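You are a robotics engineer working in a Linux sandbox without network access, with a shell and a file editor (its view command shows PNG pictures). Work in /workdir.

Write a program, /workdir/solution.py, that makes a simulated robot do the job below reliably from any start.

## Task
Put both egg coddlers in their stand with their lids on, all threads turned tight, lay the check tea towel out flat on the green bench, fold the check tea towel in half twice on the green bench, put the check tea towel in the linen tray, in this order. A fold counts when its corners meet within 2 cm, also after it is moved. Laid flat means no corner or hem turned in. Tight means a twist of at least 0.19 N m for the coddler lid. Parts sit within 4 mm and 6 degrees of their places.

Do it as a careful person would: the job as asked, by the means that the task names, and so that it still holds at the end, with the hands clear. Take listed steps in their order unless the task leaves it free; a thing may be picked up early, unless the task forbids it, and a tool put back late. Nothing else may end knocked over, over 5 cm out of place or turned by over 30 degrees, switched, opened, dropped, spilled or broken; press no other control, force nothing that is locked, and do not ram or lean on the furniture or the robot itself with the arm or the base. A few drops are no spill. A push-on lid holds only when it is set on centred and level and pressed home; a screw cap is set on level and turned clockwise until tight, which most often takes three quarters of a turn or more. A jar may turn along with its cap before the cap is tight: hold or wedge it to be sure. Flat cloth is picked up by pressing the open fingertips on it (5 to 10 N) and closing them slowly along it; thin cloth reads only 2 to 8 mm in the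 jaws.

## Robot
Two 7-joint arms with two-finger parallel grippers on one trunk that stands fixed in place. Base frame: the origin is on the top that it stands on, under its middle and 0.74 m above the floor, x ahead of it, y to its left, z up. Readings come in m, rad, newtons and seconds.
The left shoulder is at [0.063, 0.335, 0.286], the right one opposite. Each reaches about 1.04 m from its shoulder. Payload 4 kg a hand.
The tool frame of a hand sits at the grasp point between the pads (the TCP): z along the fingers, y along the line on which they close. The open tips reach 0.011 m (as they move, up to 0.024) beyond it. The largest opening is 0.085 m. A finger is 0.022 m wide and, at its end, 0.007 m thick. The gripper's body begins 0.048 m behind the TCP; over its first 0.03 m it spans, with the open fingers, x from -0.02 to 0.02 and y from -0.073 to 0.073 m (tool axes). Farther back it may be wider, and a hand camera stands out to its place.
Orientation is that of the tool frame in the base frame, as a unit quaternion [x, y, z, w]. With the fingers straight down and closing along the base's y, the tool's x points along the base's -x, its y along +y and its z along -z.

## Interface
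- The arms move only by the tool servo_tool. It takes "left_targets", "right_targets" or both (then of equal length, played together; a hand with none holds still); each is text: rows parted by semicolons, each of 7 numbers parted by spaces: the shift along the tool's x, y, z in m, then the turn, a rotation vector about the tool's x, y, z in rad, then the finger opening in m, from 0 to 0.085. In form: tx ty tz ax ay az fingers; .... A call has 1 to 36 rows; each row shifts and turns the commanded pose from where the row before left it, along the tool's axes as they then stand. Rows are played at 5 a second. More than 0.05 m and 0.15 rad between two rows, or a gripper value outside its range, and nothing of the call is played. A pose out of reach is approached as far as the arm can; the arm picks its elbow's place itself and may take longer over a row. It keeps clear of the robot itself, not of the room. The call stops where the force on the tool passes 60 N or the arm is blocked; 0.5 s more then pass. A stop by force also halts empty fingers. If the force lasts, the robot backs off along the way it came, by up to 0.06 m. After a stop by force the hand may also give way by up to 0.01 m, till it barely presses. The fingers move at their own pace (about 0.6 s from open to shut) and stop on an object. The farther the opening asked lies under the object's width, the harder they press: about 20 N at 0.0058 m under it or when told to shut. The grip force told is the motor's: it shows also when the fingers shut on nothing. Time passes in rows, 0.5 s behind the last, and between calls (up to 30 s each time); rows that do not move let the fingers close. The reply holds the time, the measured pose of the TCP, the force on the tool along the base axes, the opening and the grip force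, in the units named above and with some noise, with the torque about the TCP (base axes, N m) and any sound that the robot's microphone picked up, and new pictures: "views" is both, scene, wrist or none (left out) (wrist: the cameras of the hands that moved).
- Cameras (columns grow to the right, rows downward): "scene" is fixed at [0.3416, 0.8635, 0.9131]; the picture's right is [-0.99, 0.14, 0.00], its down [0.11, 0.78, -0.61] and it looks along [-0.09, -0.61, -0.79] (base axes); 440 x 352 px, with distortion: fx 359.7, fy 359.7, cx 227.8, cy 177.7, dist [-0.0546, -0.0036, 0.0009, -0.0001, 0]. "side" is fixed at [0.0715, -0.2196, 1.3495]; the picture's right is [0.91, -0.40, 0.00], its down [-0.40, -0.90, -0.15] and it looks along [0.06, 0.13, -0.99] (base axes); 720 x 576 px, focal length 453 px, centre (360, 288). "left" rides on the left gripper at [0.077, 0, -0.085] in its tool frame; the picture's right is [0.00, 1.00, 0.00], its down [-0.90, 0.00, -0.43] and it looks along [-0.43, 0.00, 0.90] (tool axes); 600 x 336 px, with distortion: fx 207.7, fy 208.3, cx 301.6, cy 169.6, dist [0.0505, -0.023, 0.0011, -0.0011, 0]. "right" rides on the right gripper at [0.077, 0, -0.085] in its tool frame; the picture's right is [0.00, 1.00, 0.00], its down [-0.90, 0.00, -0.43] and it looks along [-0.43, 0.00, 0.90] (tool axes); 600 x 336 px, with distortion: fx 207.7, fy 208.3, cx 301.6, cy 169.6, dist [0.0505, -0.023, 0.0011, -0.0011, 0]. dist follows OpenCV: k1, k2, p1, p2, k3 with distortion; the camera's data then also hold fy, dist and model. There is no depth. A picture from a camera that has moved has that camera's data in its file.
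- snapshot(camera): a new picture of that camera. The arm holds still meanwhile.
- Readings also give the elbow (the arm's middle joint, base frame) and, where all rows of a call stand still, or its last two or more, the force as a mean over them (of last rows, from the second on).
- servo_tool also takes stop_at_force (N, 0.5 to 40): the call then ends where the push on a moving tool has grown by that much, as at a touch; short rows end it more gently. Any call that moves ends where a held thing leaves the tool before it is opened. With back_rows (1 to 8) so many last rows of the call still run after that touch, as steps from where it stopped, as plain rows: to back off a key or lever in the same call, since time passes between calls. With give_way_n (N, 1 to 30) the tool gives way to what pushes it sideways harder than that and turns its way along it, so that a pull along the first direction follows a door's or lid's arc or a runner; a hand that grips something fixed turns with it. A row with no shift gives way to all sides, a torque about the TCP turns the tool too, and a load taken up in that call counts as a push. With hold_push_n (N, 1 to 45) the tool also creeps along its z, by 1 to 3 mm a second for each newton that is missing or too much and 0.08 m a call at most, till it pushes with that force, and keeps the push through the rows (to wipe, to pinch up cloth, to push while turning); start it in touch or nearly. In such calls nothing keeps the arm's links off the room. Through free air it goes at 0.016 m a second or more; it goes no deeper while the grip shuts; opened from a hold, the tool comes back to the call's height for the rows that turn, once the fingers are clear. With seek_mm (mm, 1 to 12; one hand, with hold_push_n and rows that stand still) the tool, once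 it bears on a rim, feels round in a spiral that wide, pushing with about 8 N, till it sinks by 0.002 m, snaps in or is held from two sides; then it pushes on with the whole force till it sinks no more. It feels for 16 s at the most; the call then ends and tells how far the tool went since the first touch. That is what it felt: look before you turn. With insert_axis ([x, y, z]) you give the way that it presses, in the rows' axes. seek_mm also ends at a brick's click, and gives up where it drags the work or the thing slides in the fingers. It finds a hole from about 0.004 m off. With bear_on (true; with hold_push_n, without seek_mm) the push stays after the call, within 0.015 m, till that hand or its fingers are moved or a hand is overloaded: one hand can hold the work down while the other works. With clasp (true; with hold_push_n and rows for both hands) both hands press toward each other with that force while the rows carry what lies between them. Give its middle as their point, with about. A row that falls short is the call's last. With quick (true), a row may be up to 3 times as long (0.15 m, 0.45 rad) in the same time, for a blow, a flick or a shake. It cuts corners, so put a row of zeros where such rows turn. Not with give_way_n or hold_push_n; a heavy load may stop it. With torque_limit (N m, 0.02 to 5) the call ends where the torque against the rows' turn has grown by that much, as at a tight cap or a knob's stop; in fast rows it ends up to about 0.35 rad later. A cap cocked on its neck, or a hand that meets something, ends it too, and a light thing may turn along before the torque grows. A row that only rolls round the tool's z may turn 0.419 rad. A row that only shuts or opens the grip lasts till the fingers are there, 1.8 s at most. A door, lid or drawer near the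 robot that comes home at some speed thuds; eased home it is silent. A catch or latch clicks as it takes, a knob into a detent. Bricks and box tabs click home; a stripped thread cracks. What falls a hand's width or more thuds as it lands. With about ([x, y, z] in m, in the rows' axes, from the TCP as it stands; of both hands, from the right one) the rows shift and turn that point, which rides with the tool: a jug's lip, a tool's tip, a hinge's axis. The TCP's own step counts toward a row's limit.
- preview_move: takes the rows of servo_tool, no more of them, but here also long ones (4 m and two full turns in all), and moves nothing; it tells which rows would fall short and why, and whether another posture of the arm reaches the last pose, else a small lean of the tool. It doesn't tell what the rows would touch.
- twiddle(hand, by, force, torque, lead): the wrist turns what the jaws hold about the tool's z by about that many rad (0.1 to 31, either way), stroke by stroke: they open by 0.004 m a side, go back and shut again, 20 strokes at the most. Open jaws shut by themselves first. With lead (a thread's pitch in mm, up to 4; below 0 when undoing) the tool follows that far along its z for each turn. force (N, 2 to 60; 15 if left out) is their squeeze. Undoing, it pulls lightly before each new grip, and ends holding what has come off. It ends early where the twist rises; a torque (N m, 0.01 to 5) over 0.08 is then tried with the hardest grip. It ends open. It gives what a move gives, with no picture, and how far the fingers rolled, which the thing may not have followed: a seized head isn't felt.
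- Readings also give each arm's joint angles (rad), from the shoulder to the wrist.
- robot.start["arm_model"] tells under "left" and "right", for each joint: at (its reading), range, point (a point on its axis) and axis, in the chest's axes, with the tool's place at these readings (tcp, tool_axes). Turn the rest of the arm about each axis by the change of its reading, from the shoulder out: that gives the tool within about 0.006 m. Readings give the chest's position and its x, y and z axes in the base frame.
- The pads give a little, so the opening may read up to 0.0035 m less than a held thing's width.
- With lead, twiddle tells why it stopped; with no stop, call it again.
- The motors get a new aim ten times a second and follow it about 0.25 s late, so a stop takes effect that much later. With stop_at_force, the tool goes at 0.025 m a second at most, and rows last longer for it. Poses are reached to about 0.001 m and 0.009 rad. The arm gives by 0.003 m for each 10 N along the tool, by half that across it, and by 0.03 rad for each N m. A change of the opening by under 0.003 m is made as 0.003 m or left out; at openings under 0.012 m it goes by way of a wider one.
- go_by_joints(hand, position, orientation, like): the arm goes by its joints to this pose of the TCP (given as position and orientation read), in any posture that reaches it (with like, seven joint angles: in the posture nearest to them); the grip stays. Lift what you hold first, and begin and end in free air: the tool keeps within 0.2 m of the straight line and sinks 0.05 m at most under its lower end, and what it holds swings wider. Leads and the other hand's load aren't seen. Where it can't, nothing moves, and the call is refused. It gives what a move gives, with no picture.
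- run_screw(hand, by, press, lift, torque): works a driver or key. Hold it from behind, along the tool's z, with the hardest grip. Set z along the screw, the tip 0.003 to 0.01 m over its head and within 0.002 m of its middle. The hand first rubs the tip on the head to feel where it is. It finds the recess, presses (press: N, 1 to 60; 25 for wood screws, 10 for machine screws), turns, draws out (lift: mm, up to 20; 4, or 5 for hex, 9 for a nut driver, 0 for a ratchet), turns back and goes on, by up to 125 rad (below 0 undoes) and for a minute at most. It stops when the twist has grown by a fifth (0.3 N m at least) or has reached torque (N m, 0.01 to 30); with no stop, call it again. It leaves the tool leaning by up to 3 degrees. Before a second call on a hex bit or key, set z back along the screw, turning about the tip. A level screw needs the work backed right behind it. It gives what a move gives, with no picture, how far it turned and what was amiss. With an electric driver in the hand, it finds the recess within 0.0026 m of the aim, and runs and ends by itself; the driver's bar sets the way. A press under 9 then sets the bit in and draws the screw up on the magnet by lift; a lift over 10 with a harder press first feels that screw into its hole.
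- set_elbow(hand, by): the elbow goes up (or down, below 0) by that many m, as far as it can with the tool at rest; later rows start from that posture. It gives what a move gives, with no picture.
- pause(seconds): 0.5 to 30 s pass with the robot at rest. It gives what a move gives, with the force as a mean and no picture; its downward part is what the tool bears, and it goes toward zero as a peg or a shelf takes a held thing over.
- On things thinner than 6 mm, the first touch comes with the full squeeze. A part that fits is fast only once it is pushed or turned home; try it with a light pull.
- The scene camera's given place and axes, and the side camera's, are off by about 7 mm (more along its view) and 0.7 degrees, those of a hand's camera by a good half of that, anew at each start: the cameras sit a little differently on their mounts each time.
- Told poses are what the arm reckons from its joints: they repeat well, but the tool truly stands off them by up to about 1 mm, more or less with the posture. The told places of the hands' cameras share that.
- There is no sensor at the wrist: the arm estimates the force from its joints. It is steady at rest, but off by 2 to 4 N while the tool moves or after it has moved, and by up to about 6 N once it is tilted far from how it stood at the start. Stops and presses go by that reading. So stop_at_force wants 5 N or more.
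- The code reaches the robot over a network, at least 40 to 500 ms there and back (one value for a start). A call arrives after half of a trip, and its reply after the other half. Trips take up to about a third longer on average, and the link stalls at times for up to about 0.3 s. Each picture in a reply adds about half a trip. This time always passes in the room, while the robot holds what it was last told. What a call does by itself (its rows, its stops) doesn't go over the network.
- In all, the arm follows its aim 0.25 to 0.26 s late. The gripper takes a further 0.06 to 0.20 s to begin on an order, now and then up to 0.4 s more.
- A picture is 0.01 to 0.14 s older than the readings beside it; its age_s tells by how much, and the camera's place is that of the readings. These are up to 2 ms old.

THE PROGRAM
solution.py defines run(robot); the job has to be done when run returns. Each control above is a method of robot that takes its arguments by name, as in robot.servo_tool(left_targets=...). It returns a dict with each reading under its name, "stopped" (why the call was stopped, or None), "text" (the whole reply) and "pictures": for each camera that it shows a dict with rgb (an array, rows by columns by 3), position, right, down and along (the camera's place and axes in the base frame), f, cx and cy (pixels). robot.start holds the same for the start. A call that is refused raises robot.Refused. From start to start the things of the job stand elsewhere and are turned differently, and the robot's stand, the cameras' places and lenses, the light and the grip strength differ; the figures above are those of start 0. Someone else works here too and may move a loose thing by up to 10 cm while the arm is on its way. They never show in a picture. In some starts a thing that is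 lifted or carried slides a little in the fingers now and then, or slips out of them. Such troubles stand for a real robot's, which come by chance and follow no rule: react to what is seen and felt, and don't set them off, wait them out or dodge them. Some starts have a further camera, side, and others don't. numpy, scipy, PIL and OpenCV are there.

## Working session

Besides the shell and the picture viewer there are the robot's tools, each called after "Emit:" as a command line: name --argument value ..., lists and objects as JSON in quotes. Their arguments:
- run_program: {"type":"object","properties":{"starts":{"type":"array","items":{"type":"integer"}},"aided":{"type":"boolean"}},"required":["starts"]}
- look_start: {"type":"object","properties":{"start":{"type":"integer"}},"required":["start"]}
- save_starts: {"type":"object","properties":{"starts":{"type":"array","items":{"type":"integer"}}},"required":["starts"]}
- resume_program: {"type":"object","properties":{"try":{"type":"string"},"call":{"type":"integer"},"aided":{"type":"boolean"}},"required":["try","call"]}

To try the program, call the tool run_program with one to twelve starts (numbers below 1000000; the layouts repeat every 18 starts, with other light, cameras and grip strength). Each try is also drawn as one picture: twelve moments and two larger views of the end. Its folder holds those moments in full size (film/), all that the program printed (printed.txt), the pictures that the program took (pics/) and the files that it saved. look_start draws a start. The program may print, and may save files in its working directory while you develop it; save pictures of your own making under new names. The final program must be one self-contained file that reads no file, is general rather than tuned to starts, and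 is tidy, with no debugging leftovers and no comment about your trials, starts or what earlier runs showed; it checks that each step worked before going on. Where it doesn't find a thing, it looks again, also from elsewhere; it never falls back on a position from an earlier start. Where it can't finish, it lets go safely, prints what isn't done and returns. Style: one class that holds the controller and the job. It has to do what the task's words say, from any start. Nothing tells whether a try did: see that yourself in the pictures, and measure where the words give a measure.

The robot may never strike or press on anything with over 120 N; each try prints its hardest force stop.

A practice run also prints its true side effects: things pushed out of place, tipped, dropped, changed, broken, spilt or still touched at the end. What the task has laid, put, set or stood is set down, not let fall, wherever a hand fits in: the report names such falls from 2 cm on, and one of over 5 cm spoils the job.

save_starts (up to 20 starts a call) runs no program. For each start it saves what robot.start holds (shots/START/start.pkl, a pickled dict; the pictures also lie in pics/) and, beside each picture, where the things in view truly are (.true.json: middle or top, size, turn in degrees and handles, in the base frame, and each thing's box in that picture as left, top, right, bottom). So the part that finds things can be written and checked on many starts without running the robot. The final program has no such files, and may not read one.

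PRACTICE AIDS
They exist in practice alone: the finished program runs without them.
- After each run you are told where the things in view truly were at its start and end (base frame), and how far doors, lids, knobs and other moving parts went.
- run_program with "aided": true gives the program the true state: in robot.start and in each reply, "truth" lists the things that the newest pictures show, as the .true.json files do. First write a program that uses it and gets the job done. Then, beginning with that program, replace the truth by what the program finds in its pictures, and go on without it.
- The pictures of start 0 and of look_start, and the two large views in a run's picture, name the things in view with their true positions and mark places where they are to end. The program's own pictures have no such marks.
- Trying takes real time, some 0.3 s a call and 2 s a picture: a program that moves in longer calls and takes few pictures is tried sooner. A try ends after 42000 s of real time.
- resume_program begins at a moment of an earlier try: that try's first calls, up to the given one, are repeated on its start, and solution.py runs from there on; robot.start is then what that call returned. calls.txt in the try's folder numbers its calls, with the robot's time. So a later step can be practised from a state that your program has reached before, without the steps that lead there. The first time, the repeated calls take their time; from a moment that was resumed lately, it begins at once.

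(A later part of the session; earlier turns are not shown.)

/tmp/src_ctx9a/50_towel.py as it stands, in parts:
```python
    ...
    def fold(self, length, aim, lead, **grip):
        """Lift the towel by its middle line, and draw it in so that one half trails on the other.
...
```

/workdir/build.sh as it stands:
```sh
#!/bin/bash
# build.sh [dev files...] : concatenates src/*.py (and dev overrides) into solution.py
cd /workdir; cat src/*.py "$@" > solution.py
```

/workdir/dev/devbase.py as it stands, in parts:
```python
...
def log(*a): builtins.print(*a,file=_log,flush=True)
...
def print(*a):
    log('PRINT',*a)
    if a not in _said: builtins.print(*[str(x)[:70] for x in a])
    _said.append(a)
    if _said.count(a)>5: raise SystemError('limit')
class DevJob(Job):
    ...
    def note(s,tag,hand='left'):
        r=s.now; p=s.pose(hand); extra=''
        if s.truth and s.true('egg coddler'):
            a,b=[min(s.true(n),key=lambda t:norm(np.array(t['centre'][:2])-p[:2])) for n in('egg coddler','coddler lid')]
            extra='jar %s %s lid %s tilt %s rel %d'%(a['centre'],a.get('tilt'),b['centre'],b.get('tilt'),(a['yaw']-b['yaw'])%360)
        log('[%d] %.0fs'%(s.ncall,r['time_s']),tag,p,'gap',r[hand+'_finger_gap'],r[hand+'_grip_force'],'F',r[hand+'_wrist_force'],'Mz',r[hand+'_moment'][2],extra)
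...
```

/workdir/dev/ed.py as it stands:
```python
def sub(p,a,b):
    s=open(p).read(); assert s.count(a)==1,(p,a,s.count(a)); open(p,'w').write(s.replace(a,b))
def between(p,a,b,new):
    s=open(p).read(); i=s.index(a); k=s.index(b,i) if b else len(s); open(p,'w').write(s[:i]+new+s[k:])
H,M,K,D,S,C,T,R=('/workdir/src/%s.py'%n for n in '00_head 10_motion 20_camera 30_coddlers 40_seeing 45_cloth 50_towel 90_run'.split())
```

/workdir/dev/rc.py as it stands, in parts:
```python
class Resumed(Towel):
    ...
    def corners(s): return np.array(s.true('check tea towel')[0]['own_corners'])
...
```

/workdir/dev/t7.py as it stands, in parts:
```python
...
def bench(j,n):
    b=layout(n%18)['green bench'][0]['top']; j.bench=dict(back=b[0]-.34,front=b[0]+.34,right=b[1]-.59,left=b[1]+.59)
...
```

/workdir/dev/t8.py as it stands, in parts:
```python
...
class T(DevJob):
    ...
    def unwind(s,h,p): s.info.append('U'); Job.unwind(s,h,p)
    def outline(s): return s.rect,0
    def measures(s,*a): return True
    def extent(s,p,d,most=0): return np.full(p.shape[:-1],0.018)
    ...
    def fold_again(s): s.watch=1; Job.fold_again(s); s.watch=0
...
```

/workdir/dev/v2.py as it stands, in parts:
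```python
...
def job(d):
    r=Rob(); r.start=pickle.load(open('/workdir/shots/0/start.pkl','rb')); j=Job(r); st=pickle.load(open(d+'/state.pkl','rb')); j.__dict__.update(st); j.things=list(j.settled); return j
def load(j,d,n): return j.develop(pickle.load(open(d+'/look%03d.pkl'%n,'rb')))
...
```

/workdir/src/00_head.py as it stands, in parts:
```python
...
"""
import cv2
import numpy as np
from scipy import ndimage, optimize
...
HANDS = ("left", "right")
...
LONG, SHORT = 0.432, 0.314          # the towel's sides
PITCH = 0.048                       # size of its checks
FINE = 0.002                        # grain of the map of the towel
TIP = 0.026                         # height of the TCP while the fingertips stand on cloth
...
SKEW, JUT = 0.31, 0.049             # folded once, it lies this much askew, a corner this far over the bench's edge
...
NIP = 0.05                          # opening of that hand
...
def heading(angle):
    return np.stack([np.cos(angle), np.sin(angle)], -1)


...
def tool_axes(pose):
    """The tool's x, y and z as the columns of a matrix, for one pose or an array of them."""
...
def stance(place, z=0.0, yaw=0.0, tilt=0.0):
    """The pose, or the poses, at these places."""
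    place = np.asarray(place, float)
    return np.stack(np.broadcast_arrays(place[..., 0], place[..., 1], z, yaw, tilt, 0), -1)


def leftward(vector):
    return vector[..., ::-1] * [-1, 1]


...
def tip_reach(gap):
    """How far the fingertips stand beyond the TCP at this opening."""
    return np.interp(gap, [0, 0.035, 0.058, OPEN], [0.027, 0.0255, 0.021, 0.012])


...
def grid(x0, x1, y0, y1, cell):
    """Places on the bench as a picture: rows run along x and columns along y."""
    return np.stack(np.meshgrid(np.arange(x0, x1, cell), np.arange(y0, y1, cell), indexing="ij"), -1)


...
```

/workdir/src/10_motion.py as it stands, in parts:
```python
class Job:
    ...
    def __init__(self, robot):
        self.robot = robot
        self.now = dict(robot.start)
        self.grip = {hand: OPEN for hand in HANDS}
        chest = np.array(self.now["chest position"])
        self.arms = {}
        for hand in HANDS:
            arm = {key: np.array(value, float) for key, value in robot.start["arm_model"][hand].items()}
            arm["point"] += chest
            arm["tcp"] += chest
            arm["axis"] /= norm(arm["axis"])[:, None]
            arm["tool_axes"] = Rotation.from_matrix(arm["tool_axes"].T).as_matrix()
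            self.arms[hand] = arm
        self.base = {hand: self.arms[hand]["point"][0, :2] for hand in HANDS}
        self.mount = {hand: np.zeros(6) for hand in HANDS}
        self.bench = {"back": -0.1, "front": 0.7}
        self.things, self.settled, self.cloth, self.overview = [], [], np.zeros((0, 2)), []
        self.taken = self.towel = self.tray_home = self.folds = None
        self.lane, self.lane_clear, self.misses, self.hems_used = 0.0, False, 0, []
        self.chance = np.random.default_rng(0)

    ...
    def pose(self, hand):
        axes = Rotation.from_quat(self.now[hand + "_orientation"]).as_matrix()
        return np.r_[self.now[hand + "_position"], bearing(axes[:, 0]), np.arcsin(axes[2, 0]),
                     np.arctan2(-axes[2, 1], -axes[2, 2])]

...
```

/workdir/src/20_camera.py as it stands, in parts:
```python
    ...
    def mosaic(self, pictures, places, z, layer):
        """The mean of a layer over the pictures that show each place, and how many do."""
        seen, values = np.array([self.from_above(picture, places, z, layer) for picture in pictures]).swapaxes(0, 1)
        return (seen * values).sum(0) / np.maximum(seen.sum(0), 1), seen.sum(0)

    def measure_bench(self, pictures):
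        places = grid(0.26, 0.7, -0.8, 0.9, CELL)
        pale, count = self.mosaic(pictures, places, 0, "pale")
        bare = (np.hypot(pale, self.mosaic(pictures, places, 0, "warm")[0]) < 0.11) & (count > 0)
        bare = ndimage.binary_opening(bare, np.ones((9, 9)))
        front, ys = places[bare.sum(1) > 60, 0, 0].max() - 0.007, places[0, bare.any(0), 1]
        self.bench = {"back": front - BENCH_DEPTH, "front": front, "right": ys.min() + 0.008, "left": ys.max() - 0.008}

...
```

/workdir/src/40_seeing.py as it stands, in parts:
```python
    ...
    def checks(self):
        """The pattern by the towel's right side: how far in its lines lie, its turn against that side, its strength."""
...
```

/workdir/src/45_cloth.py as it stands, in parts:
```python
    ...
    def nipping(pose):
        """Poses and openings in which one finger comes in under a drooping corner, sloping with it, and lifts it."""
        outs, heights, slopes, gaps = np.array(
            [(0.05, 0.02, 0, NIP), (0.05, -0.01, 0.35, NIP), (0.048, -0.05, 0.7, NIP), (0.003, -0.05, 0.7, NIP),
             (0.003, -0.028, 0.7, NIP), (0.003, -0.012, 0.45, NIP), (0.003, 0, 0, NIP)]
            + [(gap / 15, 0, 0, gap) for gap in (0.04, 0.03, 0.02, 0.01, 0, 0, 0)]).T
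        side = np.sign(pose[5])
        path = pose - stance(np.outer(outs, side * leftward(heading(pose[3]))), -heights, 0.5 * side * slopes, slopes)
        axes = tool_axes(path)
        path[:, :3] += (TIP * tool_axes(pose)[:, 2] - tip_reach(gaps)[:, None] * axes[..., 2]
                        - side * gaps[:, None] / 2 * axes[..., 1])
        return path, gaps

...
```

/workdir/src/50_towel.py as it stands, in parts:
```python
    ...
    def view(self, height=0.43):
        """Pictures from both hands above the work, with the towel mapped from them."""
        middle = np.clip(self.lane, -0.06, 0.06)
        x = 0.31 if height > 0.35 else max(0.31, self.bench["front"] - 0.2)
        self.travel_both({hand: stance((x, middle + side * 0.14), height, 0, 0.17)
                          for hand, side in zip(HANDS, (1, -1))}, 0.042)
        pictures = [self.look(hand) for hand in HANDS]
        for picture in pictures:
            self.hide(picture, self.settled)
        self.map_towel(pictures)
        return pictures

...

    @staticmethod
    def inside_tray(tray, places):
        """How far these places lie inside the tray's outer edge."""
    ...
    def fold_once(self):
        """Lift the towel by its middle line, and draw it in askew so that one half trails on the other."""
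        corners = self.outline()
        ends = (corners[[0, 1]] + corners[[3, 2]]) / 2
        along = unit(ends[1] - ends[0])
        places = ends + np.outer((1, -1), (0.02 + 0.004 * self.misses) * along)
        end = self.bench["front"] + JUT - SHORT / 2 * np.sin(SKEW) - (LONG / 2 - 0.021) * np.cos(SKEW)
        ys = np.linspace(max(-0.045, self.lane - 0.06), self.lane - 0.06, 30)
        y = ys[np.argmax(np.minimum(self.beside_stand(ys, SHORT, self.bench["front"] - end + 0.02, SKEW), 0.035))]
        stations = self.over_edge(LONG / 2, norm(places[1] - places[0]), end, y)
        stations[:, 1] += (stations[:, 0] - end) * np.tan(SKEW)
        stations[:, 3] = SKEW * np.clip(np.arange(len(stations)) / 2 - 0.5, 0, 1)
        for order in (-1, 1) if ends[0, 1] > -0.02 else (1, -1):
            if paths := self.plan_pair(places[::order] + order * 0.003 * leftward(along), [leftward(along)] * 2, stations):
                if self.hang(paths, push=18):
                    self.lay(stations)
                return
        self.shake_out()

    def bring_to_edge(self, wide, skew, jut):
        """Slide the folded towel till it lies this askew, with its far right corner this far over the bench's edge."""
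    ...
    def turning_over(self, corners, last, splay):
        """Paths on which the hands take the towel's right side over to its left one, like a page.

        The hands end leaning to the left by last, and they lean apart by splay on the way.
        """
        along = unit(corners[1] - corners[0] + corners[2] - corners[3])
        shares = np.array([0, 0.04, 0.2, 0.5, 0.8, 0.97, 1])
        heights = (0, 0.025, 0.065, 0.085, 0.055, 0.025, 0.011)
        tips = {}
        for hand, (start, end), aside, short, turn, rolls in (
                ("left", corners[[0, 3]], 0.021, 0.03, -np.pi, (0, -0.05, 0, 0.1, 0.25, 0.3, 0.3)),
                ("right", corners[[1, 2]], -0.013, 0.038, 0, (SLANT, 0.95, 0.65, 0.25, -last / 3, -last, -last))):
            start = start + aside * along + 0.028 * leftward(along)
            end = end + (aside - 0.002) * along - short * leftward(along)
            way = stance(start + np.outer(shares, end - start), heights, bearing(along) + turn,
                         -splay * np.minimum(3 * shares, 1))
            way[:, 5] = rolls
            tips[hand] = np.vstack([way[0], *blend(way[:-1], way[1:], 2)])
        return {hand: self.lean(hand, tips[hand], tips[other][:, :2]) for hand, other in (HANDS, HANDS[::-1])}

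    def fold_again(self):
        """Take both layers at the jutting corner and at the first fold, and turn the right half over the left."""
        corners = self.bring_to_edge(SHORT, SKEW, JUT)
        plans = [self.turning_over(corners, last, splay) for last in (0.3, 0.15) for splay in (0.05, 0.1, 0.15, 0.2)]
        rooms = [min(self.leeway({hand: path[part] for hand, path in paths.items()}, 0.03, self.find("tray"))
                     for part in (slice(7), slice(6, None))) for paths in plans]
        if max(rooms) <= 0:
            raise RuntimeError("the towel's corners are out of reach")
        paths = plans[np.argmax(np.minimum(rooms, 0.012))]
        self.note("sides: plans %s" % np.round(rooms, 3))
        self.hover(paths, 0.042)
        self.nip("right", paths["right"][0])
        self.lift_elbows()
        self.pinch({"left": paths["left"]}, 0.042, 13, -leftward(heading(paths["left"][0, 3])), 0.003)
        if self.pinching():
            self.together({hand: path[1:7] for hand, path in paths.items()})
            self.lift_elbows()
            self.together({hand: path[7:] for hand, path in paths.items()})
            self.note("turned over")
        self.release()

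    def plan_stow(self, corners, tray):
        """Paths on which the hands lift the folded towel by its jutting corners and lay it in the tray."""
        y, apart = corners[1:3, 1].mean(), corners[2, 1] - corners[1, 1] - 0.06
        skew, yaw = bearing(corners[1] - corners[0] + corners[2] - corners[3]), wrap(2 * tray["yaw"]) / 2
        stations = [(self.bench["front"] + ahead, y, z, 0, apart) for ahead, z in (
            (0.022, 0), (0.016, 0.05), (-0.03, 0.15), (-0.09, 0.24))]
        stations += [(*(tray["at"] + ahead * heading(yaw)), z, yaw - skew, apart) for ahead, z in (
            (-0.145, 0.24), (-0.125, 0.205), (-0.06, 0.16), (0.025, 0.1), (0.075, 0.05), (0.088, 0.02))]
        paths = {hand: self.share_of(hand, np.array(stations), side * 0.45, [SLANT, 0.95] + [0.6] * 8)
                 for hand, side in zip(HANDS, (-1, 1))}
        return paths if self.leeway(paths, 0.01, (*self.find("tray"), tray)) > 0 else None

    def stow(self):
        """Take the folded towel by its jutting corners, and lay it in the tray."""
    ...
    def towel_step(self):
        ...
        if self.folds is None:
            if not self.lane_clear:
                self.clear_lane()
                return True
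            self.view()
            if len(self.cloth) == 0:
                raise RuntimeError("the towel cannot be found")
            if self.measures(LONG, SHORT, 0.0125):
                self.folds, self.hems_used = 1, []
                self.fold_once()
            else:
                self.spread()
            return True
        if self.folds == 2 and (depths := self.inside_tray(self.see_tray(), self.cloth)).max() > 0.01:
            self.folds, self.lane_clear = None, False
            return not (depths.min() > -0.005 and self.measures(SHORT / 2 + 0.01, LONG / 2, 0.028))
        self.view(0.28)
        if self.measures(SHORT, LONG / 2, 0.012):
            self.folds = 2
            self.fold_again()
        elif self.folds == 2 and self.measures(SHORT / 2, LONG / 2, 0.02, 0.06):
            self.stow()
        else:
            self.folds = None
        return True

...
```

```bash
cd /workdir; python3 - <<'E'
exec(open('/workdir/dev/ed.py').read())
# untwist
sub(T,"""                          for hand, side in zip(HANDS, (1, -1))}, 0.042)
""","""                          for hand, side in zip(HANDS, (1, -1))}, 0.042)
        for hand in HANDS:
            if abs(self.now[hand + "_joint angles"][2]) > 0.9:      # an upright upper arm picks up a twist
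                with suppress(RuntimeError):
                    self.unwind(hand, self.pose(hand))
""")
sub(H,'import cv2\n','from contextlib import suppress\n\nimport cv2\n')
# fold 1
sub(T,"places[::order] + order * 0.003 * leftward(along)","places[::order]")
# fold 2
sub(T,'("left", corners[[0, 3]], 0.021, 0.03,','("left", corners[[0, 3]], 0.021, 0.017,')
sub(T,'("right", corners[[1, 2]], -0.013, 0.038,','("right", corners[[1, 2]], -0.013, 0.033,')
sub(T,"end = end + (aside - 0.002) * along","end = end + aside * along")
sub(T,"""        corners = self.bring_to_edge(SHORT, SKEW, JUT)
""","""        corners = self.bring_to_edge(SHORT, SKEW, JUT)
        self.margin = self.checks()[0]
""")
sub(T,"    def plan_stow(self",'''    def corners_meet(self):
        """Whether the top half lies smooth and covers the other, by how its pattern lies to the second fold."""
        lines, turn, strength = self.checks()
        over = (self.margin + lines - (SHORT - PITCH) / 2) % PITCH - PITCH / 2
        self.note("sides: meet %.4f %.4f %.2f" % (0.25 * turn, 1.2 * over, strength))
        return strength > 0.27 and np.hypot(0.25 * turn, 1.2 * over) < 0.017

    def plan_stow(self''')
sub(T,"""                self.folds, self.hems_used = 1, []
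""","""                self.folds, self.margin, self.hems_used = 1, None, []
""")
sub(T,"""        if self.measures(SHORT, LONG / 2, 0.012):
            self.folds = 2
            self.fold_again()
        elif self.folds == 2 and self.measures(SHORT / 2, LONG / 2, 0.02, 0.06):
            self.stow()
""","""        if self.measures(SHORT, LONG / 2, 0.012, splay=0.008):
            self.fold_again()
        elif (self.margin is not None and self.measures(SHORT / 2, LONG / 2, 0.02, 0.06)
              and (self.folds == 2 or self.corners_meet())):
            self.folds = 2
            self.stow()
""")
sub(H,"self.tray_home = self.folds = None","self.tray_home = self.folds = self.margin = None")
# nip: under the corner, close to the edge
between(C,"    @staticmethod\n    def nipping","        axes = tool_axes(path)",'''    def nipping(self, pose):
        """Poses and openings in which one finger comes in under a drooping corner, sloping with it, and lifts it."""
        outs, heights, slopes, gaps = np.array(
            [(0.05, 0.02, 0, NIP), (0.05, -0.01, 0.35, NIP), (0.048, -0.05, 0.7, NIP), (0.003, -0.05, 0.7, NIP),
             (0.003, -0.028, 0.7, NIP), (0.003, -0.012, 0.45, NIP), (0.003, 0, 0, NIP)]
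            + [(gap / 15, 0, 0, gap) for gap in (0.04, 0.03, 0.02, 0.01, 0, 0, 0)]).T
        side, tips = np.sign(pose[5]), TIP * tool_axes(pose)[:, 2]
        path = pose - stance(np.outer(outs, side * leftward(heading(pose[3]))), -heights, 0.5 * side * slopes, slopes)
        path[:, 0] += (self.bench["front"] + 0.023 - pose[0] - tips[0]) * slopes / 0.7
''')
sub(C,"""        path[:, :3] += (TIP * tool_axes(pose)[:, 2] - tip_reach(gaps)[:, None] * axes[..., 2]
                        - side * gaps[:, None] / 2 * axes[..., 1])""","""        path[:, :3] += tips - tip_reach(gaps)[:, None] * axes[..., 2] - side * gaps[:, None] / 2 * axes[..., 1]""")
sub('dev/t8.py',"def outline(s): return s.rect,0","def outline(s): return s.rect\n    def checks(s): return 0,0,1")
E
cat > /tmp/a.py <<'E'
import sys,glob,re,json
__name__='x'
exec(open('/workdir/dev/v2.py').read())
for d in sorted(glob.glob('/workdir/runs/03[67]_start*')):
    txt=open(d+'/log.txt').read()
    try: j=job(d)
    except: continue
    n=[int(x) for x in re.findall(r'calibrated \w+ (\d+)',txt)]; k=sum(n)
    P=[load(j,d,i) for i in [1,2]+list(range(k+1,k+6))]; F=[t for t in P[-1]['truth'] if t['name']=='green bench'][0]['top'][0]+.34
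    j.measure_bench(P); a=j.bench['front']
    places = grid(0.26, 0.7, -0.8, 0.9, FINE)
    pale, count = j.mosaic(P, places, 0, "pale")
    bare = (np.hypot(pale, j.mosaic(P, places, 0, "warm")[0]) < 0.11) & (count > 0)
    bare = ndimage.binary_opening(bare, np.ones((17, 17))); rows=bare.sum(1); last=places[bare.sum(1)>120,0,0].max()
    e=np.array([places[c,0,0].max() for c in bare.T if c.any()]); e=e[abs(e-last)<.012]
    print(d[-3:],'%.1f %.1f %.1f'%(1000*(a-F),1000*(last-F),1000*(e.mean()-F)),end=' | ')
E
./build.sh dev/devbase.py; python3 /tmp/a.py
```

```text
200 0.0 7.0 7.3 | 202 4.0 11.0 8.8 | 203 -2.0 7.0 6.9 | 204 2.0 9.0 7.7 | 205 -2.0 7.0 7.0 | 206 -2.0 7.0 7.1 | 209 2.0 9.0 7.5 | 210 0.0 9.0 9.3 | 212 2.0 9.0 8.5 | 214 2.0 9.0 8.3 | 215 0.0 9.0 6.6 | 216 2.0 9.0 7.6 | 217 0.0 9.0 8.0 | 219 0.0 9.0 7.6 | 222 2.0 11.0 7.6 | 223 2.0 9.0 8.1 | 225 2.0 7.0 7.4 | 226 -2.0 7.0 6.0 | 227 2.0 9.0 7.7 | 229 -2.0 7.0 6.6 | 230 2.0 9.0 8.3 | 231 -2.0 5.0 4.8 | 233 0.0 9.0 7.1 | Traceback (most recent call last):
  File "<stdin>", line 44, in <module>
  File "<string>", line 2, in sub
AssertionError: ('/workdir/src/00_head.py', 'self.tray_home = self.folds = None', 0)
```

```bash
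cd /workdir; cat build.sh; wc -l src/*.py; cat dev/ed.py
```

```text
#!/bin/bash
# build.sh [dev files...] : concatenates src/*.py (and dev overrides) into solution.py
cd /workdir; cat src/*.py "$@" > solution.py
  165 src/00_head.py
  263 src/10_motion.py
  330 src/20_camera.py
  266 src/30_coddlers.py
  107 src/40_seeing.py
  256 src/45_cloth.py
  381 src/50_towel.py
   21 src/90_run.py
 1789 total
def sub(p,a,b):
    s=open(p).read(); assert s.count(a)==1,(p,a,s.count(a)); open(p,'w').write(s.replace(a,b))
def between(p,a,b,new):
    s=open(p).read(); i=s.index(a); k=s.index(b,i) if b else len(s); open(p,'w').write(s[:i]+new+s[k:])
H,M,K,D,S,C,T,R=('/workdir/src/%s.py'%n for n in '00_head 10_motion 20_camera 30_coddlers 40_seeing 45_cloth 50_towel 90_run'.split())
```

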